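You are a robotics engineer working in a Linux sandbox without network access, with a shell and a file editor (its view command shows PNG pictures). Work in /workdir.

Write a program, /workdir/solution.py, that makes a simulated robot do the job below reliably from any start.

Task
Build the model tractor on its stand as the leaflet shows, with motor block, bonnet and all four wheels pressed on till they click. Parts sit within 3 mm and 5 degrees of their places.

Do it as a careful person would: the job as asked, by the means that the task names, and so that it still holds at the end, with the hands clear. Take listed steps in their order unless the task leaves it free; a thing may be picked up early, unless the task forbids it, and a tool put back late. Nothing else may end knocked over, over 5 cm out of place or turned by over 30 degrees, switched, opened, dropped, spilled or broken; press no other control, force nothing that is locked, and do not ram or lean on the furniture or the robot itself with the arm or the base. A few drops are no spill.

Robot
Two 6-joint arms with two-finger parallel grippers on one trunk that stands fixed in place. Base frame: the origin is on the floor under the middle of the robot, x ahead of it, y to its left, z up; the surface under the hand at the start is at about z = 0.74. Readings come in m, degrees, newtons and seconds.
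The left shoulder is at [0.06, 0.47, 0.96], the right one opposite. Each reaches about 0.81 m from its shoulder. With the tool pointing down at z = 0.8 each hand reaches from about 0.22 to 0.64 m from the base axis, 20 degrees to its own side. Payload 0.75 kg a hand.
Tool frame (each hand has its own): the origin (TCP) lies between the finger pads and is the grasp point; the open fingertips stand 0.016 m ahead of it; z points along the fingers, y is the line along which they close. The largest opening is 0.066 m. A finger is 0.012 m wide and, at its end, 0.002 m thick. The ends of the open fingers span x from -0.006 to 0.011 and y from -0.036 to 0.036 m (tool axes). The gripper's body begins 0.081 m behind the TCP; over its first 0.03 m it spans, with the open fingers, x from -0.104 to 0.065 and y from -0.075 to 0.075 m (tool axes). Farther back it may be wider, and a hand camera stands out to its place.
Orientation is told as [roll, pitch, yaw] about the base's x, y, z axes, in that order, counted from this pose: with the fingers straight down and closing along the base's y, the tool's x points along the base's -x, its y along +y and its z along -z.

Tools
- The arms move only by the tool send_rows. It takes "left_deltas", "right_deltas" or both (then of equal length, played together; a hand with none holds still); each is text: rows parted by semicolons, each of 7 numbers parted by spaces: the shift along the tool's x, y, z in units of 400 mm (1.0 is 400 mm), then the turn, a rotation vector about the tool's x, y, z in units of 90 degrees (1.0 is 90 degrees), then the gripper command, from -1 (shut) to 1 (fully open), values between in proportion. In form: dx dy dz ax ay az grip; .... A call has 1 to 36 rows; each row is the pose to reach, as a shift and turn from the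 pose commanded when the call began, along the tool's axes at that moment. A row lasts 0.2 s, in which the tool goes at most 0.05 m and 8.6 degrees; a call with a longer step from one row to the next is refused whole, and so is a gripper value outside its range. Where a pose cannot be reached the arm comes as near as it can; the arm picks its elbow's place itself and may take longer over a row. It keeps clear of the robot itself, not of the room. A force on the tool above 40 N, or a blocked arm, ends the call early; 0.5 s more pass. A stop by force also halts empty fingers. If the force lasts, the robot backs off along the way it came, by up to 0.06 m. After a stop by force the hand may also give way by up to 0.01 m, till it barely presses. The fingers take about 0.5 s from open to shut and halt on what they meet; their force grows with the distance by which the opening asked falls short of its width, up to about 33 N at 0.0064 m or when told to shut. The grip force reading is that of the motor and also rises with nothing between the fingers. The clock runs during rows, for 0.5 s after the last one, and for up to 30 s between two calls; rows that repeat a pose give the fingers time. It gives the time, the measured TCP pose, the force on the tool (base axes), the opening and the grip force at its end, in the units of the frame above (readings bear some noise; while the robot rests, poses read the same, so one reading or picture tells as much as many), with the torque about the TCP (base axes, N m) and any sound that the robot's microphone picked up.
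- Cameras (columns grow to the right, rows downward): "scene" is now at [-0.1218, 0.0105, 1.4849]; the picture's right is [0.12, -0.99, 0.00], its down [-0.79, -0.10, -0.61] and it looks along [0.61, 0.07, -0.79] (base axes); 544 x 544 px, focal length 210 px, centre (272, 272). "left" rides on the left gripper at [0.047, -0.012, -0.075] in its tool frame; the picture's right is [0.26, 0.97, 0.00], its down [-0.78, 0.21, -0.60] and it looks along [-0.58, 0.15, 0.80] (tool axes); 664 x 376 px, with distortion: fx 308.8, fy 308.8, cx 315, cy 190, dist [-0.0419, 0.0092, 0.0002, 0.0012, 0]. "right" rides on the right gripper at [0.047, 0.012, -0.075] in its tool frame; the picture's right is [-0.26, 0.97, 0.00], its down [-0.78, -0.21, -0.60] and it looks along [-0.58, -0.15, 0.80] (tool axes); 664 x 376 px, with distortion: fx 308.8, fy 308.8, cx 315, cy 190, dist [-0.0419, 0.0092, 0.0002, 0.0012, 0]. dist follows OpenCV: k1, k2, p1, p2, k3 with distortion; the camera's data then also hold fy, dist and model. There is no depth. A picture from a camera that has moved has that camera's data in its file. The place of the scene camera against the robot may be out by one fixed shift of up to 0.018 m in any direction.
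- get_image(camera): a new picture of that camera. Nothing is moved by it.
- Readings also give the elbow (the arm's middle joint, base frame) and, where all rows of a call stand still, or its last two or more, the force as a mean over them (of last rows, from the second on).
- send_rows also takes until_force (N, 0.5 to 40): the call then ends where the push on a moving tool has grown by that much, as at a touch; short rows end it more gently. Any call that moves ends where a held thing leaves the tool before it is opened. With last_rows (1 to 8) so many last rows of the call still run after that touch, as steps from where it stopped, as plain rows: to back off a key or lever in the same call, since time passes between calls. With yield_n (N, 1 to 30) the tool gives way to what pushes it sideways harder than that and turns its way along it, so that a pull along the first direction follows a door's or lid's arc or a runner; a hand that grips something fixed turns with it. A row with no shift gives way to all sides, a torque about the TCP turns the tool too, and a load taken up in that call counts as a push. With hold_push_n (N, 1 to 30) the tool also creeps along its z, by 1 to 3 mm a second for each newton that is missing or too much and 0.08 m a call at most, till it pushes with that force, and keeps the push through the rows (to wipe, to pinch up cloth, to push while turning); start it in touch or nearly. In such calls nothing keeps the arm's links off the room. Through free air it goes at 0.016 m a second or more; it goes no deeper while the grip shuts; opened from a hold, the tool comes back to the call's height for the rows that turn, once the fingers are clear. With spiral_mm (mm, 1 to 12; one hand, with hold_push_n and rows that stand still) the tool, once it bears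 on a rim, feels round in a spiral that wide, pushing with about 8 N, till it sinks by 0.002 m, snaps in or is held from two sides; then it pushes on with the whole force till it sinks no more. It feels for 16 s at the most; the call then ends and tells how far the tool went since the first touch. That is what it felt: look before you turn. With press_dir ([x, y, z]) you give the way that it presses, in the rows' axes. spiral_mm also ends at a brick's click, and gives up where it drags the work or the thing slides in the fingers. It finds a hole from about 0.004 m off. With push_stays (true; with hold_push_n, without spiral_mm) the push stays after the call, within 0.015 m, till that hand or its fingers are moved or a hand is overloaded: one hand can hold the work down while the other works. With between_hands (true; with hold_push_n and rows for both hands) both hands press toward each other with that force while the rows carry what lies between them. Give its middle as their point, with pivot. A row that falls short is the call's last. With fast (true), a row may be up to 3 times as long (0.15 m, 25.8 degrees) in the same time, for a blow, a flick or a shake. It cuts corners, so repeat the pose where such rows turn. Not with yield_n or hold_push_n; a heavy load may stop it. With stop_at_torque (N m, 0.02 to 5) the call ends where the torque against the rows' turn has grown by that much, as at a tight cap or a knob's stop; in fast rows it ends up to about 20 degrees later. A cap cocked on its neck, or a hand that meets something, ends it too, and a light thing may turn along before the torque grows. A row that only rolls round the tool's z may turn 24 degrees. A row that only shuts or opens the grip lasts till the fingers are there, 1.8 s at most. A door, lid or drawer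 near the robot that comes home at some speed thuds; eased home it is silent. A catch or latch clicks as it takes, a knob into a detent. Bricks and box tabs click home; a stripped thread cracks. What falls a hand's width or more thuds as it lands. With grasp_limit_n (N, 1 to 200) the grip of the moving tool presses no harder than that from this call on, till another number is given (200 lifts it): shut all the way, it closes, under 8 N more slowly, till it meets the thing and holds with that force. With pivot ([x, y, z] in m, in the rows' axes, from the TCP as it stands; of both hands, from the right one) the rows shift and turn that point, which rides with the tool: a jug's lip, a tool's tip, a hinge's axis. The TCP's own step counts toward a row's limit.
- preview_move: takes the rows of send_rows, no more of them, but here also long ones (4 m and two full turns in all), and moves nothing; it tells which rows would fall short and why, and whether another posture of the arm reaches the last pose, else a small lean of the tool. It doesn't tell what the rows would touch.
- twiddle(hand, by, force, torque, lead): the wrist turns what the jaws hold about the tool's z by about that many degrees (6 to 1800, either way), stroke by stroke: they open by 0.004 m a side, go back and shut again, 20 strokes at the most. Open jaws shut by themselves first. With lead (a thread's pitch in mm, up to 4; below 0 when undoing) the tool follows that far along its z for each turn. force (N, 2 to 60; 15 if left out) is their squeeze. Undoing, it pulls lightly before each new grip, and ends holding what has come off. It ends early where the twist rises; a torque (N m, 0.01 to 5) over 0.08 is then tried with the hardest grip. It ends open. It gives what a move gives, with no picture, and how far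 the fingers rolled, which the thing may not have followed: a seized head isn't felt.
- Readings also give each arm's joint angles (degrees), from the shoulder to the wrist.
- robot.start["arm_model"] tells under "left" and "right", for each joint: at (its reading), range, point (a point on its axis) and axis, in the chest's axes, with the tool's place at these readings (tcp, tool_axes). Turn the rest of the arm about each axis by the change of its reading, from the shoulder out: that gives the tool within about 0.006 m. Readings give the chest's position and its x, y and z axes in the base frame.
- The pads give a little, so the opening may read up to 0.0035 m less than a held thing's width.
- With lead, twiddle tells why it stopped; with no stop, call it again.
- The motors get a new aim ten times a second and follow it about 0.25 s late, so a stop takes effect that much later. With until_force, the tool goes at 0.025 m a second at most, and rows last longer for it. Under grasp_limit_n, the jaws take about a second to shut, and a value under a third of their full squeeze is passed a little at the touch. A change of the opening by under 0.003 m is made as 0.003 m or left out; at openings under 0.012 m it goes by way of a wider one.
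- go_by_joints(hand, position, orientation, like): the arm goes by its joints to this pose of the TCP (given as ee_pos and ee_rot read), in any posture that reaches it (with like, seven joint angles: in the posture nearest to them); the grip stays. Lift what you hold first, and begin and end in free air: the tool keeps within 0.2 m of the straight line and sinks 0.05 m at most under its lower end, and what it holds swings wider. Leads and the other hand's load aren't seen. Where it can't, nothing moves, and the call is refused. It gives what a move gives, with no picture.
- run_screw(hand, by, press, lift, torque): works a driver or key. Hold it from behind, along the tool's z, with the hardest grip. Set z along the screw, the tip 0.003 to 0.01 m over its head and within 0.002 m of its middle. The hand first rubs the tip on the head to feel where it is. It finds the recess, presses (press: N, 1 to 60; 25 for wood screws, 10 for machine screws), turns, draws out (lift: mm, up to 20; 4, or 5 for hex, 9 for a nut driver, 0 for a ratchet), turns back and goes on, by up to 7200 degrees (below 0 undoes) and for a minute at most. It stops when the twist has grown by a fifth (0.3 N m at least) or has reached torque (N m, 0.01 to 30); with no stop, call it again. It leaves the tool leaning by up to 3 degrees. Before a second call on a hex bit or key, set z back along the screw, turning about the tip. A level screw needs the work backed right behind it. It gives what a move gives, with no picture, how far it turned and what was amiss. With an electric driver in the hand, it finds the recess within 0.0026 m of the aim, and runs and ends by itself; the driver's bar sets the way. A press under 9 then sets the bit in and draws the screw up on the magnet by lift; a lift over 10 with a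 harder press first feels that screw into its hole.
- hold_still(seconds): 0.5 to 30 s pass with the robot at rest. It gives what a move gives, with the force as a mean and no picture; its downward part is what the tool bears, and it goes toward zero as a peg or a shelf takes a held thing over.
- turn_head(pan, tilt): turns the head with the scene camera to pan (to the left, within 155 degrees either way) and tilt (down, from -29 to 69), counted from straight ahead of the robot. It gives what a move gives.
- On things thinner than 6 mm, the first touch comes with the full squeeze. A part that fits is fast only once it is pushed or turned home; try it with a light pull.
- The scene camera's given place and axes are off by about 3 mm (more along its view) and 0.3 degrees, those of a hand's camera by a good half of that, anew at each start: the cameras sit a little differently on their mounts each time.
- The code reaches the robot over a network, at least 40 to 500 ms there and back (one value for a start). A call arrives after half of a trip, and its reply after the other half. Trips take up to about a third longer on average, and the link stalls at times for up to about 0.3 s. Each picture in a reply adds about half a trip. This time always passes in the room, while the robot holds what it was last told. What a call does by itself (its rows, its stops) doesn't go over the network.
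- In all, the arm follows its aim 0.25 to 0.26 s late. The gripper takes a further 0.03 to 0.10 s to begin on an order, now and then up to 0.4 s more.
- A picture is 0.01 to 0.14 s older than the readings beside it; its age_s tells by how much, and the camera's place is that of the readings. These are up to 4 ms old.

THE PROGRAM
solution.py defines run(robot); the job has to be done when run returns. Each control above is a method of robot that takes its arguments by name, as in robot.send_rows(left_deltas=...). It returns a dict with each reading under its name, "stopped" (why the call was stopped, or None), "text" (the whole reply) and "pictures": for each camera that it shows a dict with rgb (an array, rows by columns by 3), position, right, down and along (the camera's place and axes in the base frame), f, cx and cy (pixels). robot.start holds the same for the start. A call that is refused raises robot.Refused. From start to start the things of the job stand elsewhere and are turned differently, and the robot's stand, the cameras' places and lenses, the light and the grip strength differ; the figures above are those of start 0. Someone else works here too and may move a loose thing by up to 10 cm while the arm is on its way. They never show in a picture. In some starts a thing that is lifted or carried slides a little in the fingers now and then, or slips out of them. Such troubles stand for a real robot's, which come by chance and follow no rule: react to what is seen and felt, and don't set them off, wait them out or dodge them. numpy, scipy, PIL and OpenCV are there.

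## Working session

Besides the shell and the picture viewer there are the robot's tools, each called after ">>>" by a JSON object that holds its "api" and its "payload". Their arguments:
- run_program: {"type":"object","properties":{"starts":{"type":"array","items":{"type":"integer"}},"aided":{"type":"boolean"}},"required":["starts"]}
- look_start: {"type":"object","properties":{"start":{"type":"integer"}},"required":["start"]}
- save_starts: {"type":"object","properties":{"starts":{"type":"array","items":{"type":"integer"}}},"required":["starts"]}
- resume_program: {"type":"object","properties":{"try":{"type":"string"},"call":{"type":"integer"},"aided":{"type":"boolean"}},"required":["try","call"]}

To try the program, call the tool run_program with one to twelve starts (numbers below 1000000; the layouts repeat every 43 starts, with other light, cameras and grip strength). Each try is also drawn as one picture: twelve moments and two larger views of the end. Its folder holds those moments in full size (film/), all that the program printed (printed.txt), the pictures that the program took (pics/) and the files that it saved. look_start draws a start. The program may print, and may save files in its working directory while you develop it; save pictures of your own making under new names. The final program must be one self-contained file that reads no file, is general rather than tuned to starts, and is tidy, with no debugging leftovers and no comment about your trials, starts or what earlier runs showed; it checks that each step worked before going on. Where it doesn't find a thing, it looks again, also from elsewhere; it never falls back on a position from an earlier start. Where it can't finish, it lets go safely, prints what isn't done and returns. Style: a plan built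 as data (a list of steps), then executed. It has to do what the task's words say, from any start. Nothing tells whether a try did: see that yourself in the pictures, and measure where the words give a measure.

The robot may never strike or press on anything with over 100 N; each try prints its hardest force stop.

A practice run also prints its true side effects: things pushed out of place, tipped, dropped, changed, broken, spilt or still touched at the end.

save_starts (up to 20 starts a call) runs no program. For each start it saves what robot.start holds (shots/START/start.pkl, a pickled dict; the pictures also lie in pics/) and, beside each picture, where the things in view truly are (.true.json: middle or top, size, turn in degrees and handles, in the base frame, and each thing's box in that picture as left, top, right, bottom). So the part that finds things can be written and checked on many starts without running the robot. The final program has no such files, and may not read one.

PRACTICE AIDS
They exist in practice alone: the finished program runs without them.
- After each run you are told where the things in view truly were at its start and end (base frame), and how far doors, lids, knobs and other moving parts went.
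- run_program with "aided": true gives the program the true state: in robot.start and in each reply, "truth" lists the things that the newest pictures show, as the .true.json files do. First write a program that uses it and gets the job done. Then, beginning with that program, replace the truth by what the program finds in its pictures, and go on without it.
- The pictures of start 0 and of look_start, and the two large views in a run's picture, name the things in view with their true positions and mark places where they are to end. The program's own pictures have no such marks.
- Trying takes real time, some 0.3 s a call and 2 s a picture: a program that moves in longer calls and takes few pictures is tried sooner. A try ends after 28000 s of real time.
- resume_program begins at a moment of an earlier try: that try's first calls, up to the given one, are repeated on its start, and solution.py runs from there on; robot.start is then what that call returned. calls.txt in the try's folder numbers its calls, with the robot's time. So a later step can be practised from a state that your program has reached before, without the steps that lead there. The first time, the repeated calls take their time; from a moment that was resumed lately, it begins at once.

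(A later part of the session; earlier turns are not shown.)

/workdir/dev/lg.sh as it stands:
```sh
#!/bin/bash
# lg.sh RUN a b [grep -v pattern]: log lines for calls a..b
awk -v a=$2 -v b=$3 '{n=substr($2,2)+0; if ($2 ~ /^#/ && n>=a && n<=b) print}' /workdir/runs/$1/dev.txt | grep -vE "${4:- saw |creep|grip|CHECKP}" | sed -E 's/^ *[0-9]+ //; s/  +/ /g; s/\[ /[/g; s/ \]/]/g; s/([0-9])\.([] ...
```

>>> {"api": "run_program", "payload": {"starts": [2,3,26,12,33,0,14,8,5,7,19,9], "aided": true}}

```text
start 2: the program ran to its end; ended at 934 s after 393 calls; force stops 0; side effects: none; picture: runs/016_start2/film.png
truly, at the start (base frame, m): tractor chassis on its stand middle [0.468, -0.015, 0.784], turned -90.0 degrees; radiator grille middle [0.417, 0.139, 0.764], turned 150.0 degrees; dash and fuel tank middle [0.389, 0.267, 0.771], turned 162.0 degrees; steering wheel middle [0.487, -0.192, 0.757], turned 178.0 degrees; exhaust stack middle [0.634, -0.143, 0.764], turned 113.0 degrees; air cleaner middle [0.443, -0.265, 0.76], turned -90.0 degrees; brown tractor seat middle [0.524, 0.272, 0.766], turned -112.0 degrees; roll bar middle [0.353, -0.182, 0.789], turned -90.0 degrees; front ballast middle [0.391, 0.191, 0.758], turned 35.0 degrees; mudguard middle [0.343, 0.141, 0.766], turned -80.0 degrees; mudguard middle [0.312, -0.229, 0.766], turned 163.0 degrees; grey motor block middle [0.597, 0.29, 0.763], turned 62.0 degrees; teal bonnet middle [0.595, -0.251, 0.76], turned -164.0 degrees; rear tractor wheel middle [0.478, 0.322, 0.791], turned 0.0 degrees; front tractor wheel middle [0.373, 0.326, 0.773], turned -2.0 degrees; rear tractor wheel middle [0.463, -0.361, 0.791], turned 3.0 degrees
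truly, at the end (base frame, m): tractor chassis on its stand middle [0.355, -0.004, 0.784], turned -87.0 degrees; radiator grille middle [0.417, 0.139, 0.764], turned 150.0 degrees; dash and fuel tank middle [0.389, 0.267, 0.771], turned 162.0 degrees; steering wheel middle [0.487, -0.192, 0.757], turned 178.0 degrees; exhaust stack middle [0.634, -0.143, 0.764], turned 113.0 degrees; air cleaner middle [0.443, -0.265, 0.76], turned -90.0 degrees; brown tractor seat middle [0.524, 0.272, 0.766], turned -112.0 degrees; roll bar middle [0.353, -0.182, 0.789], turned -90.0 degrees; front ballast middle [0.268, -0.008, 0.805], turned 93.0 degrees; mudguard middle [0.417, -0.034, 0.837], turned -87.0 degrees; mudguard middle [0.312, -0.229, 0.766], turned 163.0 degrees; grey motor block middle [0.597, 0.29, 0.763], turned 61.0 degrees; teal bonnet middle [0.595, -0.251, 0.76], turned -164.0 degrees; rear tractor wheel middle [0.413, 0.047, 0.806], turned -177.0 degrees; front tractor wheel middle [0.295, 0.037, 0.788], turned -177.0 degrees; rear tractor wheel middle [0.417, -0.049, 0.806], turned 3.0 degrees
END []

start 3: the program ran to its end; ended at 1015 s after 412 calls; force stops 0; side effects: none; picture: runs/016_start3/film.png
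truly, at the start (base frame, m): tractor chassis on its stand middle [0.543, 0.013, 0.784], turned 84.0 degrees; radiator grille middle [0.397, 0.112, 0.764], turned 67.0 degrees; dash and fuel tank middle [0.557, 0.236, 0.771], turned 61.0 degrees; steering wheel middle [0.532, -0.171, 0.757], turned 53.0 degrees; exhaust stack middle [0.637, -0.121, 0.764], turned -110.0 degrees; air cleaner middle [0.507, -0.23, 0.76], turned -115.0 degrees; brown tractor seat middle [0.436, 0.271, 0.766], turned -34.0 degrees; roll bar middle [0.403, -0.182, 0.789], turned -90.0 degrees; front ballast middle [0.346, 0.162, 0.758], turned -5.0 degrees; mudguard middle [0.366, 0.275, 0.766], turned -91.0 degrees; mudguard middle [0.356, -0.276, 0.766], turned 12.0 degrees; grey motor block middle [0.607, 0.313, 0.763], turned 135.0 degrees; teal bonnet middle [0.601, -0.25, 0.76], turned 73.0 degrees; rear tractor wheel middle [0.503, 0.329, 0.791], turned 6.0 degrees; front tractor wheel middle [0.398, 0.322, 0.773], turned 4.0 degrees; rear tractor wheel middle [0.513, -0.361, 0.791], turned 3.0 degrees
truly, at the end (base frame, m): tractor chassis on its stand middle [0.349, -0.041, 0.783], turned 80.0 degrees; radiator grille middle [0.397, 0.112, 0.764], turned 67.0 degrees; dash and fuel tank middle [0.557, 0.236, 0.771], turned 61.0 degrees; steering wheel middle [0.531, -0.171, 0.757], turned 53.0 degrees; exhaust stack middle [0.637, -0.121, 0.764], turned -110.0 degrees; air cleaner middle [0.506, -0.23, 0.76], turned -115.0 degrees; brown tractor seat middle [0.436, 0.271, 0.766], turned -34.0 degrees; roll bar middle [0.402, -0.182, 0.789], turned -90.0 degrees; front ballast middle [0.435, -0.055, 0.805], turned -100.0 degrees; mudguard middle [0.366, 0.275, 0.766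], turned -91.0 degrees; mudguard middle [0.294, 0.002, 0.835], turned 81.0 degrees; grey motor block middle [0.607, 0.313, 0.763], turned 136.0 degrees; teal bonnet middle [0.6, -0.25, 0.76], turned 73.0 degrees; rear tractor wheel middle [0.297, 0.017, 0.804], turned 171.0 degrees; front tractor wheel middle [0.413, -0.008, 0.788], turned 171.0 degrees; rear tractor wheel middle [0.281, -0.079, 0.804], turned 168.0 degrees
END []

start 26: the program ran to its end; ended at 692 s after 306 calls; force stops 0; side effects: none; picture: runs/016_start26/film.png
truly, at the start (base frame, m): tractor chassis on its stand middle [0.387, -0.009, 0.784], turned 1.0 degrees; radiator grille middle [0.408, 0.273, 0.764], turned -128.0 degrees; dash and fuel tank middle [0.267, 0.19, 0.771], turned 78.0 degrees; steering wheel middle [0.454, -0.164, 0.757], turned -161.0 degrees; exhaust stack middle [0.569, -0.128, 0.764], turned 139.0 degrees; air cleaner middle [0.423, -0.304, 0.76], turned 84.0 degrees; brown tractor seat middle [0.392, 0.383, 0.762], turned 148.0 degrees; roll bar middle [0.303, -0.182, 0.789], turned -90.0 degrees; front ballast middle [0.411, 0.196, 0.758], turned 3.0 degrees; mudguard middle [0.337, 0.242, 0.766], turned 89.0 degrees; mudguard middle [0.343, -0.181, 0.766], turned -164.0 degrees; grey motor block middle [0.567, 0.216, 0.755], turned 6.0 degrees; teal bonnet middle [0.495, -0.296, 0.76], turned -176.0 degrees; rear tractor wheel middle [0.413, 0.331, 0.791], turned 3.0 degrees; front tractor wheel middle [0.308, 0.327, 0.773], turned 2.0 degrees; rear tractor wheel middle [0.413, -0.361, 0.791], turned 4.0 degrees
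truly, at the end (base frame, m): tractor chassis on its stand middle [0.383, -0.007, 0.784], turned -1.0 degrees; radiator grille middle [0.408, 0.273, 0.764], turned -128.0 degrees; dash and fuel tank middle [0.266, 0.19, 0.771], turned 78.0 degrees; steering wheel middle [0.454, -0.164, 0.757], turned -161.0 degrees; exhaust stack middle [0.569, -0.128, 0.764], turned 139.0 degrees; air cleaner middle [0.423, -0.304, 0.76], turned 84.0 degrees; brown tractor seat middle [0.392, 0.383, 0.762], turned 148.0 degrees; roll bar middle [0.303, -0.182, 0.789], turned -90.0 degrees; front ballast middle [0.381, -0.094, 0.805], turned -1.0 degrees; mudguard middle [0.418, 0.052, 0.837], turned -1.0 degrees; mudguard middle [0.343, -0.181, 0.766], turned -164.0 degrees; grey motor block middle [0.567, 0.216, 0.754], turned 6.0 degrees; teal bonnet middle [0.495, -0.297, 0.76], turned -176.0 degrees; rear tractor wheel middle [0.433, 0.052, 0.806], turned -91.0 degrees; front tractor wheel middle [0.338, -0.064, 0.788], turned 89.0 degrees; rear tractor wheel middle [0.336, 0.054, 0.806], turned -90.0 degrees
truly, parts that move: left rear tractor axle turns from 0 (shut) to 360 (open) degrees: 0 at the start, -1.4 to 0.4 on the way, -1.4 at the end; right rear tractor axle turns from 0 (shut) to 360 (open) degrees: 0 at the start, -6.3 to 0.7 on the way, -6.3 at the end; left front tractor axle turns from 0 (shut) to 360 (open) degrees: -0 at the start, -0 to 3.9 on the way, 3.9 at the end; right front tractor axle turns from 0 (shut) to 360 (open) degrees: -0 at the start, -18.3 to -0 on the way, -18.3 at the end
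END []

start 12: the program ran to its end; ended at 719 s after 314 calls; force stops 0; side effects: none; picture: runs/016_start12/film.png
truly, at the start (base frame, m): tractor chassis on its stand middle [0.417, 0.032, 0.784], turned 84.0 degrees; radiator grille middle [0.309, 0.207, 0.764], turned -38.0 degrees; dash and fuel tank middle [0.434, 0.159, 0.771], turned 64.0 degrees; steering wheel middle [0.478, -0.155, 0.757], turned -52.0 degrees; exhaust stack middle [0.55, -0.114, 0.773], turned 80.0 degrees; air cleaner middle [0.526, -0.167, 0.76], turned -92.0 degrees; brown tractor seat middle [0.416, 0.231, 0.766], turned -144.0 degrees; roll bar middle [0.354, -0.137, 0.789], turned -92.0 degrees; front ballast middle [0.371, 0.252, 0.758], turned 92.0 degrees; mudguard middle [0.305, 0.261, 0.766], turned 86.0 degrees; mudguard middle [0.312, -0.227, 0.766], turned -172.0 degrees; grey motor block middle [0.605, 0.303, 0.757], turned 0.0 degrees; teal bonnet middle [0.603, -0.242, 0.759], turned -45.0 degrees; rear tractor wheel middle [0.456, 0.377, 0.791], turned -1.0 degrees; front tractor wheel middle [0.351, 0.373, 0.773], turned 0.0 degrees; rear tractor wheel middle [0.457, -0.32, 0.791], turned 2.0 degrees
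truly, at the end (base frame, m): tractor chassis on its stand middle [0.345, -0.012, 0.784], turned 83.0 degrees; radiator grille middle [0.309, 0.207, 0.764], turned -38.0 degrees; dash and fuel tank middle [0.434, 0.159, 0.771], turned 64.0 degrees; steering wheel middle [0.478, -0.155, 0.757], turned -52.0 degrees; exhaust stack middle [0.55, -0.114, 0.773], turned 80.0 degrees; air cleaner middle [0.526, -0.167, 0.76], turned -92.0 degrees; brown tractor seat middle [0.416, 0.231, 0.766], turned -144.0 degrees; roll bar middle [0.354, -0.137, 0.789], turned -92.0 degrees; front ballast middle [0.432, -0.023, 0.805], turned -97.0 degrees; mudguard middle [0.29, 0.028, 0.837], turned 83.0 degrees; mudguard middle [0.312, -0.227, 0.766], turned -172.0 degrees; grey motor block middle [0.605, 0.303, 0.757], turned 0.0 degrees; teal bonnet middle [0.603, -0.242, 0.759], turned -45.0 degrees; rear tractor wheel middle [0.292, 0.043, 0.806], turned -7.0 degrees; front tractor wheel middle [0.397, -0.063, 0.788], turned 173.0 degrees; rear tractor wheel middle [0.28, -0.053, 0.806], turned -7.0 degrees
truly, parts that move: right rear tractor axle turns from 0 (shut) to 360 (open) degrees: 0 at the start, 0 to 0 on the way, 0 at the end
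END []

start 33: the program ran to its end; ended at 1073 s after 398 calls; force stops 0; side effects: none; picture: runs/016_start33/film.png
truly, at the start (base frame, m): tractor chassis on its stand middle [0.45, -0.071, 0.784], turned -75.0 degrees; radiator grille middle [0.38, 0.083, 0.764], turned -140.0 degrees; dash and fuel tank middle [0.31, 0.217, 0.755], turned 14.0 degrees; steering wheel middle [0.531, -0.218, 0.757], turned -139.0 degrees; exhaust stack middle [0.614, -0.174, 0.764], turned 161.0 degrees; air cleaner middle [0.567, -0.279, 0.76], turned 17.0 degrees; brown tractor seat middle [0.41, 0.36, 0.754], turned -26.0 degrees; roll bar middle [0.423, -0.24, 0.789], turned -90.0 degrees; front ballast middle [0.505, 0.231, 0.758], turned 23.0 degrees; mudguard middle [0.366, 0.159, 0.766], turned -23.0 degrees; mudguard middle [0.341, -0.24, 0.757], turned 0.0 degrees; grey motor block middle [0.648, 0.17, 0.763], turned -16.0 degrees; teal bonnet middle [0.652, -0.342, 0.76], turned -122.0 degrees; rear tractor wheel middle [0.513, 0.281, 0.791], turned 3.0 degrees; front tractor wheel middle [0.408, 0.277, 0.773], turned 2.0 degrees; front tractor wheel middle [0.427, -0.414, 0.773], turned 2.0 degrees
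truly, at the end (base frame, m): tractor chassis on its stand middle [0.38, -0.075, 0.784], turned -74.0 degrees; radiator grille middle [0.38, 0.083, 0.764], turned -140.0 degrees; dash and fuel tank middle [0.31, 0.217, 0.755], turned 14.0 degrees; steering wheel middle [0.531, -0.218, 0.757], turned -139.0 degrees; exhaust stack middle [0.614, -0.174, 0.764], turned 161.0 degrees; air cleaner middle [0.567, -0.279, 0.76], turned 17.0 degrees; brown tractor seat middle [0.41, 0.36, 0.754], turned -26.0 degrees; roll bar middle [0.423, -0.24, 0.789], turned -90.0 degrees; front ballast middle [0.296, -0.098, 0.805], turned -74.0 degrees; mudguard middle [0.447, -0.09, 0.837], turned -74.0 degrees; mudguard middle [0.473, -0.362, 0.766], turned 90.0 degrees; grey motor block middle [0.648, 0.17, 0.763], turned -17.0 degrees; teal bonnet middle [0.652, -0.342, 0.76], turned -122.0 degrees; rear tractor wheel middle [0.425, -0.012, 0.806], turned -164.0 degrees; front tractor wheel middle [0.313, -0.049, 0.788], turned -164.0 degrees; rear tractor wheel middle [0.451, -0.105, 0.806], turned 16.0 degrees
truly, parts that move: left front tractor axle turns from 0 (shut) to 360 (open) degrees: -0 at the start, -0 to -0 on the way, -0 at the end; right front tractor axle turns from 0 (shut) to 360 (open) degrees: -0 at the start, -0 to -0 on the way, -0 at the end; right rear tractor axle turns from 0 (shut) to 360 (open) degrees: 0 at the start, 0 to 0 on the way, 0 at the end
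END []

start 0: the program ran to its end; ended at 842 s after 358 calls; force stops 0; side effects: none; picture: runs/016_start0/film.png
truly, at the start (base frame, m): tractor chassis on its stand middle [0.418, -0.015, 0.784], turned -90.0 degrees; radiator grille middle [0.477, 0.219, 0.764], turned 105.0 degrees; dash and fuel tank middle [0.319, 0.201, 0.771], turned -85.0 degrees; steering wheel middle [0.459, -0.159, 0.757], turned 114.0 degrees; exhaust stack middle [0.578, -0.138, 0.764], turned 51.0 degrees; air cleaner middle [0.449, -0.25, 0.76], turned -3.0 degrees; brown tractor seat middle [0.339, 0.382, 0.761], turned 171.0 degrees; roll bar middle [0.306, -0.187, 0.789], turned -91.0 degrees; front ballast middle [0.347, 0.085, 0.749], turned -165.0 degrees; mudguard middle [0.537, 0.156, 0.766], turned 69.0 degrees; mudguard middle [0.386, -0.199, 0.766], turned 19.0 degrees; grey motor block middle [0.513, 0.276, 0.763], turned -107.0 degrees; teal bonnet middle [0.519, -0.307, 0.76], turned 37.0 degrees; rear tractor wheel middle [0.416, 0.329, 0.791], turned 7.0 degrees; front tractor wheel middle [0.312, 0.321, 0.773], turned 5.0 degrees; rear tractor wheel middle [0.413, -0.368, 0.791], turned 3.0 degrees
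truly, at the end (base frame, m): tractor chassis on its stand middle [0.356, 0.0, 0.784], turned -90.0 degrees; radiator grille middle [0.477, 0.219, 0.764], turned 105.0 degrees; dash and fuel tank middle [0.319, 0.201, 0.771], turned -85.0 degrees; steering wheel middle [0.459, -0.159, 0.757], turned 114.0 degrees; exhaust stack middle [0.578, -0.138, 0.764], turned 51.0 degrees; air cleaner middle [0.449, -0.25, 0.76], turned -3.0 degrees; brown tractor seat middle [0.417, -0.001, 0.837], turned -90.0 degrees; roll bar middle [0.441, -0.001, 0.86], turned 88.0 degrees; front ballast middle [0.377, 0.144, 0.758], turned 90.0 degrees; mudguard middle [0.417, 0.033, 0.837], turned 88.0 degrees; mudguard middle [0.416, -0.033, 0.837], turned -91.0 degrees; grey motor block middle [0.513, 0.276, 0.763], turned -108.0 degrees; teal bonnet middle [0.519, -0.307, 0.76], turned 37.0 degrees; rear tractor wheel middle [0.416, 0.329, 0.791], turned 5.0 degrees; front tractor wheel middle [0.312, 0.321, 0.773], turned 4.0 degrees; rear tractor wheel middle [0.413, -0.368, 0.791], turned 5.0 degrees
truly, parts that move: right front tractor axle turns from 0 (shut) to 360 (open) degrees: -0 at the start, -0 to -0 on the way, -0 at the end; right rear tractor axle turns from 0 (shut) to 360 (open) degrees: 0 at the start, 0 to 0 on the way, -0 at the end; left rear tractor axle turns from 0 (shut) to 360 (open) degrees: 0 at the start, 0 to 0 on the way, 0 at the end; left front tractor axle turns from 0 (shut) to 360 (open) degrees: 0 at the start, 0 to 0 on the way, 0 at the end
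END ['fit the ballast']

start 14: the program ran to its end; ended at 556 s after 243 calls; force stops 0; side effects: none; picture: runs/016_start14/film.png
truly, at the start (base frame, m): tractor chassis on its stand middle [0.372, 0.022, 0.784], turned 72.0 degrees; radiator grille middle [0.378, 0.331, 0.764], turned 166.0 degrees; dash and fuel tank middle [0.446, 0.216, 0.771], turned -115.0 degrees; steering wheel middle [0.406, -0.246, 0.757], turned -78.0 degrees; exhaust stack middle [0.508, -0.168, 0.773], turned -147.0 degrees; air cleaner middle [0.459, -0.134, 0.76], turned 88.0 degrees; brown tractor seat middle [0.424, 0.457, 0.755], turned 54.0 degrees; roll bar middle [0.306, -0.137, 0.789], turned -91.0 degrees; front ballast middle [0.306, 0.244, 0.758], turned -93.0 degrees; mudguard middle [0.506, 0.163, 0.766], turned -20.0 degrees; mudguard middle [0.343, -0.25, 0.766], turned 7.0 degrees; grey motor block middle [0.577, 0.296, 0.757], turned 0.0 degrees; teal bonnet middle [0.559, -0.293, 0.758], turned -31.0 degrees; rear tractor wheel middle [0.413, 0.381, 0.791], turned 1.0 degrees; front tractor wheel middle [0.308, 0.377, 0.773], turned 1.0 degrees; rear tractor wheel middle [0.413, -0.317, 0.791], turned 5.0 degrees
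truly, at the end (base frame, m): tractor chassis on its stand middle [0.361, 0.032, 0.784], turned 72.0 degrees; radiator grille middle [0.378, 0.331, 0.764], turned 166.0 degrees; dash and fuel tank middle [0.446, 0.216, 0.771], turned -115.0 degrees; steering wheel middle [0.406, -0.246, 0.757], turned -78.0 degrees; exhaust stack middle [0.508, -0.168, 0.773], turned -147.0 degrees; air cleaner middle [0.459, -0.134, 0.76], turned 88.0 degrees; brown tractor seat middle [0.304, 0.051, 0.837], turned 70.0 degrees; roll bar middle [0.28, 0.058, 0.86], turned -108.0 degrees; front ballast middle [0.444, 0.005, 0.805], turned 72.0 degrees; mudguard middle [0.315, 0.082, 0.837], turned 72.0 degrees; mudguard middle [0.294, 0.019, 0.837], turned -108.0 degrees; grey motor block middle [0.577, 0.296, 0.757], turned 0.0 degrees; teal bonnet middle [0.559, -0.293, 0.758], turned -31.0 degrees; rear tractor wheel middle [0.413, 0.381, 0.791], turned 3.0 degrees; front tractor wheel middle [0.308, 0.377, 0.773], turned 2.0 degrees; rear tractor wheel middle [0.413, -0.317, 0.791], turned 6.0 degrees
truly, parts that move: right rear tractor axle turns from 0 (shut) to 360 (open) degrees: 0 at the start, 0 to 0 on the way, 0 at the end; right front tractor axle turns from 0 (shut) to 360 (open) degrees: -0 at the start, -0 to -0 on the way, -0 at the end; left rear tractor axle turns from 0 (shut) to 360 (open) degrees: 0 at the start, 0 to 0 on the way, -0 at the end
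END []

start 8: the program ran to its end; ended at 521 s after 240 calls; force stops 0; side effects: none; picture: runs/016_start8/film.png
truly, at the start (base frame, m): tractor chassis on its stand middle [0.439, 0.023, 0.784], turned -91.0 degrees; radiator grille middle [0.601, 0.143, 0.761], turned 111.0 degrees; dash and fuel tank middle [0.367, 0.436, 0.762], turned -101.0 degrees; steering wheel middle [0.551, -0.134, 0.757], turned -28.0 degrees; exhaust stack middle [0.674, -0.119, 0.746], turned 90.0 degrees; air cleaner middle [0.504, -0.223, 0.76], turned 16.0 degrees; brown tractor seat middle [0.57, 0.286, 0.766], turned 139.0 degrees; roll bar middle [0.403, -0.132, 0.789], turned -90.0 degrees; front ballast middle [0.417, 0.149, 0.755], turned 59.0 degrees; mudguard middle [0.495, 0.181, 0.766], turned -117.0 degrees; mudguard middle [0.461, -0.243, 0.766], turned -9.0 degrees; grey motor block middle [0.643, 0.299, 0.763], turned 171.0 degrees; teal bonnet middle [0.667, -0.211, 0.757], turned -43.0 degrees; rear tractor wheel middle [0.531, 0.376, 0.791], turned -1.0 degrees; front tractor wheel middle [0.426, 0.375, 0.773], turned -1.0 degrees; rear tractor wheel middle [0.513, -0.311, 0.791], turned 4.0 degrees
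truly, at the end (base frame, m): tractor chassis on its stand middle [0.362, -0.002, 0.783], turned -91.0 degrees; radiator grille middle [0.601, 0.143, 0.761], turned 111.0 degrees; dash and fuel tank middle [0.367, 0.436, 0.762], turned -101.0 degrees; steering wheel middle [0.551, -0.134, 0.757], turned -28.0 degrees; exhaust stack middle [0.674, -0.119, 0.746], turned 90.0 degrees; air cleaner middle [0.504, -0.223, 0.76], turned 16.0 degrees; brown tractor seat middle [0.422, -0.003, 0.837], turned -91.0 degrees; roll bar middle [0.446, -0.003, 0.86], turned 88.0 degrees; front ballast middle [0.275, -0.001, 0.803], turned -90.0 degrees; mudguard middle [0.422, 0.03, 0.837], turned 89.0 degrees; mudguard middle [0.421, -0.036, 0.837], turned -91.0 degrees; grey motor block middle [0.643, 0.299, 0.763], turned 168.0 degrees; teal bonnet middle [0.667, -0.211, 0.757], turned -43.0 degrees; rear tractor wheel middle [0.531, 0.376, 0.791], turned 3.0 degrees; front tractor wheel middle [0.426, 0.375, 0.773], turned 1.0 degrees; rear tractor wheel middle [0.513, -0.311, 0.792], turned 137.0 degrees
END []

start 5: the program ran to its end; ended at 945 s after 413 calls; force stops 0; side effects: none; picture: runs/016_start5/film.png
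truly, at the start (base frame, m): tractor chassis on its stand middle [0.468, -0.015, 0.784], turned -90.0 degrees; radiator grille middle [0.538, 0.103, 0.748], turned -175.0 degrees; dash and fuel tank middle [0.256, 0.268, 0.755], turned 166.0 degrees; steering wheel middle [0.453, -0.182, 0.757], turned -90.0 degrees; exhaust stack middle [0.62, -0.219, 0.764], turned -41.0 degrees; air cleaner middle [0.498, -0.195, 0.76], turned 130.0 degrees; brown tractor seat middle [0.482, 0.142, 0.766], turned -72.0 degrees; roll bar middle [0.353, -0.182, 0.789], turned -90.0 degrees; front ballast middle [0.473, 0.264, 0.758], turned -71.0 degrees; mudguard middle [0.397, 0.284, 0.766], turned -89.0 degrees; mudguard middle [0.529, -0.142, 0.755], turned -90.0 degrees; grey motor block middle [0.587, 0.243, 0.763], turned -79.0 degrees; teal bonnet middle [0.594, -0.298, 0.76], turned -147.0 degrees; rear tractor wheel middle [0.461, 0.339, 0.791], turned 5.0 degrees; front tractor wheel middle [0.357, 0.334, 0.773], turned 3.0 degrees; rear tractor wheel middle [0.463, -0.361, 0.791], turned 5.0 degrees
truly, at the end (base frame, m): tractor chassis on its stand middle [0.357, -0.008, 0.784], turned -90.0 degrees; radiator grille middle [0.294, -0.008, 0.821], turned -90.0 degrees; dash and fuel tank middle [0.378, -0.008, 0.842], turned -90.0 degrees; steering wheel middle [0.388, -0.008, 0.863], turned -151.0 degrees; exhaust stack middle [0.306, -0.013, 0.874], turned 25.0 degrees; air cleaner middle [0.34, -0.003, 0.861], turned -58.0 degrees; brown tractor seat middle [0.482, 0.142, 0.766], turned -72.0 degrees; roll bar middle [0.353, -0.182, 0.789], turned -90.0 degrees; front ballast middle [0.473, 0.264, 0.758], turned -71.0 degrees; mudguard middle [0.397,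 0.284, 0.766], turned -89.0 degrees; mudguard middle [0.529, -0.142, 0.755], turned -90.0 degrees; grey motor block middle [0.334, -0.008, 0.825], turned -90.0 degrees; teal bonnet middle [0.325, -0.008, 0.847], turned -90.0 degrees; rear tractor wheel middle [0.461, 0.339, 0.792], turned 2.0 degrees; front tractor wheel middle [0.357, 0.334, 0.773], turned 2.0 degrees; rear tractor wheel middle [0.463, -0.361, 0.791], turned 3.0 degrees
truly, parts that move: left front tractor axle turns from 0 (shut) to 360 (open) degrees: -0 at the start, -0 to -0 on the way, -0 at the end; right front tractor axle turns from 0 (shut) to 360 (open) degrees: -0 at the start, -0 to -0 on the way, 0 at the end; right rear tractor axle turns from 0 (shut) to 360 (open) degrees: 0 at the start, 0 to 0 on the way, 0 at the end; left rear tractor axle turns from 0 (shut) to 360 (open) degrees: 0 at the start, 0 to 0 on the way, -0 at the end
END []

start 7: the program ran to its end; ended at 1151 s after 441 calls; force stops 0; side effects: none; picture: runs/016_start7/film.png
truly, at the start (base frame, m): tractor chassis on its stand middle [0.468, -0.015, 0.784], turned -90.0 degrees; radiator grille middle [0.264, 0.364, 0.748], turned 98.0 degrees; dash and fuel tank middle [0.318, 0.185, 0.771], turned 79.0 degrees; steering wheel middle [0.515, -0.158, 0.757], turned 24.0 degrees; exhaust stack middle [0.601, -0.184, 0.773], turned 38.0 degrees; air cleaner middle [0.519, -0.284, 0.76], turned 22.0 degrees; brown tractor seat middle [0.417, 0.255, 0.766], turned -68.0 degrees; roll bar middle [0.375, -0.157, 0.789], turned -96.0 degrees; front ballast middle [0.357, 0.148, 0.758], turned -68.0 degrees; mudguard middle [0.297, 0.256, 0.766], turned -157.0 degrees; mudguard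 middle [0.367, -0.229, 0.766], turned -25.0 degrees; grey motor block middle [0.594, 0.209, 0.757], turned -2.0 degrees; teal bonnet middle [0.656, -0.315, 0.751], turned -154.0 degrees; rear tractor wheel middle [0.45, 0.326, 0.791], turned -4.0 degrees; front tractor wheel middle [0.345, 0.331, 0.773], turned -4.0 degrees; rear tractor wheel middle [0.467, -0.346, 0.791], turned -2.0 degrees
truly, at the end (base frame, m): tractor chassis on its stand middle [0.351, 0.012, 0.784], turned -91.0 degrees; radiator grille middle [0.287, 0.014, 0.821], turned -90.0 degrees; dash and fuel tank middle [0.371, 0.012, 0.842], turned -92.0 degrees; steering wheel middle [0.381, 0.012, 0.863], turned -32.0 degrees; exhaust stack middle [0.601, -0.184, 0.773], turned 38.0 degrees; air cleaner middle [0.334, 0.017, 0.847], turned 123.0 degrees; brown tractor seat middle [0.417, 0.255, 0.766], turned -68.0 degrees; roll bar middle [0.375, -0.157, 0.789], turned -96.0 degrees; mudguard middle [0.298, 0.256, 0.766], turned -157.0 degrees; mudguard middle [0.367, -0.229, 0.766], turned -25.0 degrees; grey motor block middle [0.328, 0.013, 0.825], turned -92.0 degrees; teal bonnet middle [0.513, 0.148, 0.76], turned 90.0 degrees; rear tractor wheel middle [0.45, 0.326, 0.792], turned -5.0 degrees; front tractor wheel middle [0.345, 0.331, 0.773], turned 175.0 degrees; rear tractor wheel middle [0.467, -0.346, 0.791], turned -2.0 degrees; front tractor wheel middle [0.363, -0.331, 0.773], turned -4.0 degrees
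truly, parts that move: right front tractor axle turns from 0 (shut) to 360 (open) degrees: -0 at the start, -0 to -0 on the way, 0 at the end; left front tractor axle turns from 0 (shut) to 360 (open) degrees: -0 at the start, -0 to -0 on the way, -0 at the end; right rear tractor axle turns from 0 (shut) to 360 (open) degrees: 0 at the start, 0 to 0 on the way, 0 at the end; left rear tractor axle turns from 0 (shut) to 360 (open) degrees: -0 at the start, -0 to -0 on the way, -0 at the end
END ['fit the bonnet', 'TIME UP']

start 19: the program ran to its end; ended at 767 s after 353 calls; force stops 0; side effects: none; picture: runs/016_start19/film.png
truly, at the start (base frame, m): tractor chassis on its stand middle [0.418, 0.035, 0.784], turned -90.0 degrees; radiator grille middle [0.384, 0.209, 0.764], turned -176.0 degrees; dash and fuel tank middle [0.473, 0.262, 0.771], turned 51.0 degrees; steering wheel middle [0.412, -0.113, 0.757], turned 93.0 degrees; exhaust stack middle [0.584, -0.088, 0.764], turned -175.0 degrees; air cleaner middle [0.4, -0.171, 0.76], turned 77.0 degrees; brown tractor seat middle [0.36, 0.257, 0.766], turned 45.0 degrees; roll bar middle [0.303, -0.132, 0.789], turned -90.0 degrees; front ballast middle [0.444, 0.16, 0.758], turned 126.0 degrees; mudguard middle [0.288, 0.287, 0.766], turned -97.0 degrees; mudguard middle [0.339, -0.242, 0.766], turned 118.0 degrees; grey motor block middle [0.51, 0.342, 0.763], turned -19.0 degrees; teal bonnet middle [0.542, -0.265, 0.76], turned 10.0 degrees; rear tractor wheel middle [0.435, 0.366, 0.791], turned -3.0 degrees; front tractor wheel middle [0.33, 0.372, 0.773], turned -4.0 degrees; rear tractor wheel middle [0.413, -0.311, 0.791], turned 6.0 degrees
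truly, at the end (base frame, m): tractor chassis on its stand middle [0.358, -0.005, 0.784], turned -88.0 degrees; radiator grille middle [0.294, -0.007, 0.821], turned -88.0 degrees; dash and fuel tank middle [0.378, -0.005, 0.842], turned -88.0 degrees; steering wheel middle [0.388, -0.004, 0.863], turned -72.0 degrees; exhaust stack middle [0.307, -0.012, 0.874], turned -96.0 degrees; air cleaner middle [0.34, 0.0, 0.861], turned -17.0 degrees; brown tractor seat middle [0.361, 0.257, 0.766], turned 45.0 degrees; roll bar middle [0.303, -0.132, 0.789], turned -90.0 degrees; front ballast middle [0.444, 0.16, 0.758], turned 126.0 degrees; mudguard middle [0.288, 0.287, 0.766], turned -97.0 degrees; mudguard middle [0.339, -0.242, 0.766], turned 118.0 degrees; grey motor block middle [0.335, -0.006, 0.825], turned -88.0 degrees; teal bonnet middle [0.325, -0.006, 0.847], turned -88.0 degrees; rear tractor wheel middle [0.435, 0.366, 0.792], turned -4.0 degrees; front tractor wheel middle [0.33, 0.372, 0.773], turned -4.0 degrees; rear tractor wheel middle [0.413, -0.311, 0.791], turned 4.0 degrees
truly, parts that move: right rear tractor axle turns from 0 (shut) to 360 (open) degrees: 0 at the start, 0 to 0 on the way, 0 at the end; right front tractor axle turns from 0 (shut) to 360 (open) degrees: -0 at the start, -0 to -0 on the way, -0 at the end
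END []

start 9: the program ran to its end; ended at 374 s after 163 calls; force stops 3, the hardest at 46 N; side effects: none; picture: runs/016_start9/film.png
truly, at the start (base frame, m): tractor chassis on its stand middle [0.466, -0.004, 0.784], turned -98.0 degrees; radiator grille middle [0.437, 0.226, 0.764], turned -156.0 degrees; dash and fuel tank middle [0.448, 0.137, 0.771], turned 125.0 degrees; steering wheel middle [0.688, -0.182, 0.748], turned 162.0 degrees; exhaust stack middle [0.641, -0.197, 0.773], turned 66.0 degrees; air cleaner middle [0.518, -0.242, 0.76], turned -73.0 degrees; brown tractor seat middle [0.545, 0.136, 0.766], turned -7.0 degrees; roll bar middle [0.403, -0.182, 0.789], turned -90.0 degrees; front ballast middle [0.404, 0.279, 0.758], turned -82.0 degrees; mudguard middle [0.356, 0.241, 0.766], turned 19.0 degrees; mudguard middle [0.364, -0.287, 0.766], turned -149.0 degrees; grey motor block middle [0.677, 0.212, 0.754], turned 179.0 degrees; teal bonnet middle [0.621, -0.28, 0.76], turned -40.0 degrees; rear tractor wheel middle [0.515, 0.331, 0.791], turned 7.0 degrees; front tractor wheel middle [0.41, 0.322, 0.773], turned 5.0 degrees; rear tractor wheel middle [0.513, -0.361, 0.791], turned 4.0 degrees
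truly, at the end (base frame, m): tractor chassis on its stand middle [0.466, -0.004, 0.784], turned -98.0 degrees; radiator grille middle [0.437, 0.226, 0.764], turned -156.0 degrees; dash and fuel tank middle [0.448, 0.137, 0.771], turned 125.0 degrees; steering wheel middle [0.688, -0.182, 0.748], turned 162.0 degrees; exhaust stack middle [0.649, -0.196, 0.773], turned 66.0 degrees; air cleaner middle [0.526, -0.24, 0.76], turned -74.0 degrees; brown tractor seat middle [0.545, 0.136, 0.766], turned -7.0 degrees; roll bar middle [0.411, -0.179, 0.789], turned -91.0 degrees; front ballast middle [0.404, 0.279, 0.758], turned -82.0 degrees; mudguard middle [0.356, 0.241, 0.766], turned 19.0 degrees; mudguard middle [0.373, -0.276, 0.766], turned -153.0 degrees; grey motor block middle [0.677, 0.212, 0.754], turned 179.0 degrees; teal bonnet middle [0.628, -0.278, 0.76], turned -40.0 degrees; rear tractor wheel middle [0.515, 0.331, 0.791], turned 7.0 degrees; front tractor wheel middle [0.41, 0.322, 0.773], turned 5.0 degrees; rear tractor wheel middle [0.479, -0.268, 0.765], turned -12.0 degrees
END []
```

```bash
cd /workdir; for s in 2 3 26 12 33 0 14 8 5 7 19; do echo "--- $s"; grep -E "=====|TROUBLE|FAILED|left the tool" runs/016_start$s/dev.txt | sed -E 's/^ *([0-9]+) #([0-9]+) /\1#\2 /; s/===== //; s/ fit the / /' | cut -c1-110 | tr '\n' ';' ; echo; done
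```

```text
--- 2
0#0 0 find the chassis and the parts;98#57 1 draw the stand within reach;178#82 6 left rear wheel;375#158 7 right rear wheel;476#198 8 press the rear wheels home;497#206 TROUBLE press the rear wheels home: the hand was held up on its way;561#236 9 left front wheel;638#270 10 right front wheel;756#313 11 press the front wheels home;811#337 12 ballast;871#364 14 left mudguard;
--- 3
0#0 0 find the chassis and the parts;86#57 1 draw the stand within reach;157#81 6 left rear wheel;236#118 7 right rear wheel;416#187 8 press the rear wheels home;424#189 TROUBLE press the rear wheels home: the hand was held up on its way;483#217 9 left front wheel;698#289 10 right front wheel;772#315 TROUBLE right front wheel: the hand was held up on its way;888#354 11 press the front wheels home;888#354 12 ballast;945#381 14 left mudguard;
--- 26
0#0 0 find the chassis and the parts;85#57 1 draw the stand within reach;85#57 6 left rear wheel;194#93 7 right rear wheel;285#126 8 press the rear wheels home;333#152 9 left front wheel;414#182 10 right front wheel;514#218 11 press the front wheels home;560#244 12 ballast;637#278 14 left mudguard;
--- 12
0#0 0 find the chassis and the parts;90#57 1 draw the stand within reach;156#78 6 left rear wheel;246#116 7 right rear wheel;334#155 8 press the rear wheels home;384#178 9 left front wheel;462#207 10 right front wheel;548#236 11 press the front wheels home;596#260 12 ballast;666#287 14 left mudguard;
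--- 33
0#0 0 find the chassis and the parts;111#57 1 draw the stand within reach;196#79 6 left rear wheel;294#116 7 right rear wheel;311#120 TROUBLE right rear wheel: the hand was held up on its way;420#156 8 press the rear wheels home;481#180 9 left front wheel;575#216 10 right front wheel;653#239 TROUBLE right front wheel: the hand was held up on its way;767#279 11 press the front wheels home;826#303 12 ballast;902#330 14 left mudguard;970#353 TROUBLE left mudguard: the hand was held up on its way;
--- 0
0#0 0 find the chassis and the parts;91#57 1 draw the stand within reach;167#78 12 ballast;358#149 TROUBLE ballast: the ballast does not go on;530#217 TROUBLE ballast: the ballast does not go on;536#220 FAILED ballast;536#220 13 seat;597#248 14 left mudguard;662#275 15 right mudguard;730#304 16 roll bar;806#345 20 check the whole tractor;
--- 14
0#0 0 find the chassis and the parts;98#57 1 draw the stand within reach;159#74 12 ballast;215#100 13 seat;325#148 14 left mudguard;390#176 15 right mudguard;470#204 16 roll bar;525#230 20 check the whole tractor;
--- 8
0#0 0 find the chassis and the parts;86#57 1 draw the stand within reach;154#77 12 ballast;217#105 13 seat;274#133 14 left mudguard;354#166 15 right mudguard;416#194 16 roll bar;489#226 20 check the whole tractor;
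--- 5
0#0 0 find the chassis and the parts;89#57 1 draw the stand within reach;164#81 2 motor block;281#129 3 grille;452#202 4 dash;559#250 5 bonnet;708#309 17 steering wheel;768#336 18 air cleaner;824#364 19 exhaust;
--- 7
0#0 0 find the chassis and the parts;107#57 1 draw the stand within reach;190#81 2 motor block;396#159 3 grille;595#231 4 dash;662#259 5 bonnet;741#284    >> the right tool went since the first touch: [0.005, -0.008, 0.0072] | heard: snap | stopped in ro;753#289 TROUBLE bonnet: the bonnet slipped out of the fingers;935#354 TROUBLE bonnet: the bonnet does not go on;942#358 FAILED bonnet;942#358 17 steering wheel;1052#399 18 air cleaner;
--- 19
0#0 0 find the chassis and the parts;87#57 1 draw the stand within reach;156#77 2 motor block;236#110    >> stopped in row 7 (left hand): the held thing left the tool; the commanded pose is now the measur;236#110 TROUBLE motor block: the motor block slipped out of the fingers;377#167 3 grille;434#194 4 dash;502#222 5 bonnet;576#255 17 steering wheel;630#283 18 air cleaner;682#311 19 exhaust;
```

```bash
cd /workdir; for s in 2 26; do echo "--- $s"; grep -E "===== (8|11)|together|bearing|>>.*(snap|click)" runs/016_start$s/dev.txt | sed -E 's/^ *[0-9]+ //; s/  +/ /g; s/\[ /[/g; s/ \]/]/g' | cut -c1-150; done
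```

```text
--- 2
#198 ===== 8 press the rear wheels home
#198 bearing left [-60.93 38.11 66.01] inf None cpu0.5
#198 bearing right [-60.89 -38.08 66.01] inf None cpu0.1
#198 bearing left [-60.89 -38.08 66.01] 2 (array([-0. , 0.77, -0.64]), array([0. , -0.6, -0.8])) cpu0.1
#198 bearing right [-60.93 38.11 66.01] 7 (array([-0. , -0.77, -0.64]), array([1., -0., 0.])) cpu0.1
#212 bearing left [-60.93 38.11 66.01] inf None cpu0.1
#212 bearing right [-60.89 -38.08 66.01] inf None cpu0.1
#212 bearing left [-60.89 -38.08 66.01] 2 (array([-0. , 0.77, -0.64]), array([0. , -0.6, -0.8])) cpu0.1
#212 bearing right [-60.93 38.11 66.01] 7 (array([-0. , -0.77, -0.64]), array([1., -0., 0.])) cpu0.1
#225 together [432.6 67.4 800.] F[-8. 12. 1.] [423.2 -58.7 803.8] F[-4. -9. 2.] clicks 0
#226 together [433.8 67.6 799.8] F[-5. 14. 2.] [422.9 -58.5 804.] F[-4. -13. 3.] clicks 0
#227 together [433.6 67.2 800.] F[-6. 17. 2.] [423. -58.4 804.] F[-3. -15. 2.] clicks 0
#228 together [434.1 66.7 800.6] F[-0. 17. 1.] [422.8 -58.3 804.1] F[-4. -19. 3.] clicks 0
#229 >> heard: snap, snap
#229 together [433.9 66.4 800.8] F[-1. 22. 0.] [422.4 -57.3 804.4] F[-3. -20. 2.] clicks 2
#230 together [440.1 72.2 799.3] F[-2. 2. 2.] [430. -66. 802.6] F[2. 1. 1.] clicks 2
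#308 >> heard: snap
#313 ===== 11 press the front wheels home
#313 bearing left [58.34 -36.05 48.] 2 (array([-0. , 0.77, -0.64]), array([0. , -0.6, -0.8])) cpu0.5
#313 bearing right [58.25 35.93 48.] 8 (array([-0. , -0.64, -0.77]), array([-0. , 0.8, -0.6])) cpu0.1
#313 bearing left [58.25 35.93 48.] inf None cpu0.1
#313 bearing right [58.34 -36.05 48.] inf None cpu0.1
#326 together [304.9 51.2 779.5] F[-3. 11. 3.] [306.9 -61.3 782.8] F[0. -9. 2.] clicks 3
#327 together [305.3 51.2 779.3] F[-3. 14. 1.] [306.8 -61.4 782.6] F[-2. -12. 2.] clicks 3
#328 together [306.1 51. 779.6] F[-4. 17. 4.] [306.7 -61.2 782.7] F[-2. -14. 0.] clicks 3
#329 together [306.4 51.1 779.4] F[-5. 22. 1.] [306.8 -60.8 783.3] F[0. -19. 2.] clicks 3
#330 >> heard: snap
#330 together [306.6 51. 779.5] F[-6. 26. 4.] [307.2 -60.2 783.8] F[1. -21. 1.] clicks 4
#331 together [309.5 53. 777.1] F[-2. 2. 2.] [310. -63.3 782.6] F[2. 1. 2.] clicks 4
--- 26
#126 ===== 8 press the rear wheels home
#126 bearing left [-60.79 -38.13 66.01] 35 (array([-0. , 0.5 , -0.87]), array([-0. , -0.9, -0.5])) cpu0.4
#126 bearing right [-61.22 37.78 66.03] inf None cpu0.1
#126 bearing left [-61.22 37.78 66.03] 29 (array([0.45, -0.45, -0.77]), array([-0.5, 0.5, -0.6])) cpu0.1
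#126 bearing right [-60.79 -38.13 66.01] 35 (array([-0. , 0.5 , -0.87]), array([-0. , -0.9, -0.5])) cpu0.1
#139 together [448.1 56.9 804.7] F[15. -6. -1.] [318. 51.5 800.3] F[-9. -8. 2.] clicks 0
#140 together [447.5 57.2 806.2] F[12. -3. -0.] [318.1 52. 800.2] F[-9. 4. 1.] clicks 0
#141 together [445.7 57.7 807.8] F[7. 4. 0.] [318.2 50.9 800.4] F[-16. -6. 2.] clicks 0
#142 >> heard: snap
#142 together [445.6 58.5 808.5] F[10. 2. -8.] [318.3 50.8 800.5] F[-18. -5. 2.] clicks 1
#143 >> heard: snap | stopped in row 6 (right hand): the arm was blocked (hand on something outside); the commanded pose is now the measured one
#143 together [447.1 59.9 809.5] F[-5. 4. 0.] [318.9 51.6 800.1] F[0. 1. -1.] clicks 2
#144 together [460. 60.8 816.5] F[5. -2. -6.] [304.3 58.6 799.2] F[2. 10. -3.] clicks 2
#218 ===== 11 press the front wheels home
#218 bearing left [58.28 -36. 48.] 23 (array([-0. , 0.5 , -0.87]), array([-0. , -0.9, -0.5])) cpu0.4
#218 bearing right [58.3 35.95 48.] 26 (array([-0.45, -0.45, -0.77]), array([-0.5, -0.5, 0.6])) cpu0.1
#218 bearing left [58.3 35.95 48.] inf None cpu0.1
#218 bearing right [58.28 -36. 48.] 23 (array([-0. , 0.5 , -0.87]), array([-0. , -0.9, -0.5])) cpu0.1
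#231 together [323.7 -66.4 783.9] F[-5. -4. 2.] [435.6 -70.7 786.1] F[18. 8. -1.] clicks 2
#232 together [323.8 -65.9 782.9] F[-10. -2. 1.] [435.1 -70.8 786.5] F[13. 4. -1.] clicks 2
#233 >> heard: snap
#233 together [323.9 -65.5 783.1] F[-14. 6. 2.] [433.9 -70.6 787.] F[17. 4. -0.] clicks 3
#234 together [324.1 -65.8 783.2] F[-16. 0. 0.] [433.4 -71. 787.4] F[25. 6. -2.] clicks 3
#235 >> heard: snap | stopped in row 6 (left hand): the arm was blocked (hand on something outside); the commanded pose is now the measured one
#235 together [323.9 -67.1 783.3] F[1. -6. -1.] [433.9 -71.7 788.2] F[2. 1. -0.] clicks 4
#236 together [311.1 -72.1 783.4] F[1. -4. -4.] [445.6 -74.3 795.3] F[4. 2. -5.] clicks 4
```

```bash
cd /workdir; dev/lg.sh 016_start2 198 207 ' saw |CHECKP'; echo; dev/lg.sh 016_start3 185 190 ' saw |CHECKP'; dev/lg.sh 016_start3 305 316 ' saw |CHECKP'; echo; dev/lg.sh 016_start33 116 121 ' saw |CHECKP'; dev/lg.sh 016_start33 232 240 ' saw |CHECKP';  dev/lg.sh 016_start33 348 354 ' saw |CHECKP'
```

```text
#198 < sits True rear wheel@[422 52 806] tilt91 yaw176 TRUE[-4 -1 0] tilt90 yaw-91
#198 ===== 8 press the rear wheels home
#198 bearing left [-60.93 38.11 66.01] inf None
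#198 bearing right [-60.89 -38.08 66.01] inf None
#198 bearing left [-60.89 -38.08 66.01] 2 (array([-0 , 0.77, -0.64]), array([0 , -0.6, -0.8]))
#198 bearing right [-60.93 38.11 66.01] 7 (array([-0 , -0.77, -0.64]), array([1., -0., 0]))
#199 grip 0 gap 0.0 19.6
#202 creep [-0.2 -0.2 -2.6] 0.3
#203 creep [-1.4 0.1 0] 0.3
#205 grip 0 gap 0.0 19.4
#206 TROUBLE press the rear wheels home: the hand was held up on its way

#185 grip 66.0 gap 65.8 0.1
#187 < sits True rear wheel@[281 -73 805] tilt90 yaw168 TRUE[4 -4 -1] tilt90 yaw69
#187 ===== 8 press the rear wheels home
#187 bearing left [-61.01 -38 66] inf None
#187 bearing right [-61 38.03 66] inf None
#187 bearing left [-61 38.03 66] 2 (array([-0 , -0.77, -0.64]), array([-0 , 0.6, -0.8]))
#187 bearing right [-61.01 -38 66] 10 (array([-0.2 , 0.74, -0.64]), array([-0.2, 0.6, 0.8]))
#188 grip 0 gap 0.0 26.1
#189 TROUBLE press the rear wheels home: the hand was held up on its way
#308 creep [-3.1 -1 -1] 1.0
#309 creep [1.1 0.5 1.5] 0.4
#311 >> the right tool went since the first touch: [-0.0093, -0.002, -0.0015] | stopped in row 10 (right hand): it sank and bears again, or is held from two sides; the commanded pose is now the measured one
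#312 feel_round went [-7.5 -3.3 -1.2] press [-0.7 -0.26 -0.67] dt 8
#314 grip 63 gap 62.6 0.0
#315 < put front wheel@[399 -355 777] tilt92 yaw-1
#315 TROUBLE fit the right front wheel: the hand was held up on its way

#116 < sits True rear wheel@[454 -108 806] tilt91 yaw-168 TRUE[-3 2 0] tilt90 yaw-74
#116 ===== 7 fit the right rear wheel
#118 grip 66.0 gap 66.1 0.1
#120 TROUBLE fit the right rear wheel: the hand was held up on its way
#235 creep [-0.6 0.2 -0.1] 0.1
#236 creep [-0.7 -0.7 0.3] 0.3
#238 grip 63 gap 63.2 0.1
#239 < put front wheel@[411 276 774] tilt90 yaw-1
#239 TROUBLE fit the right front wheel: the hand was held up on its way
#349 creep [0.3 2 0.1] 0.7
#350 creep [-2.5 -0.7 -2.4] 0.5
#352 grip 43 gap 43.2 0.1
#353 < put mudguard@[473 -364 767] tilt0 yaw-0
#353 TROUBLE fit the left mudguard: the hand was held up on its way
#354 grip 66.0 gap 66.1 0.1
```

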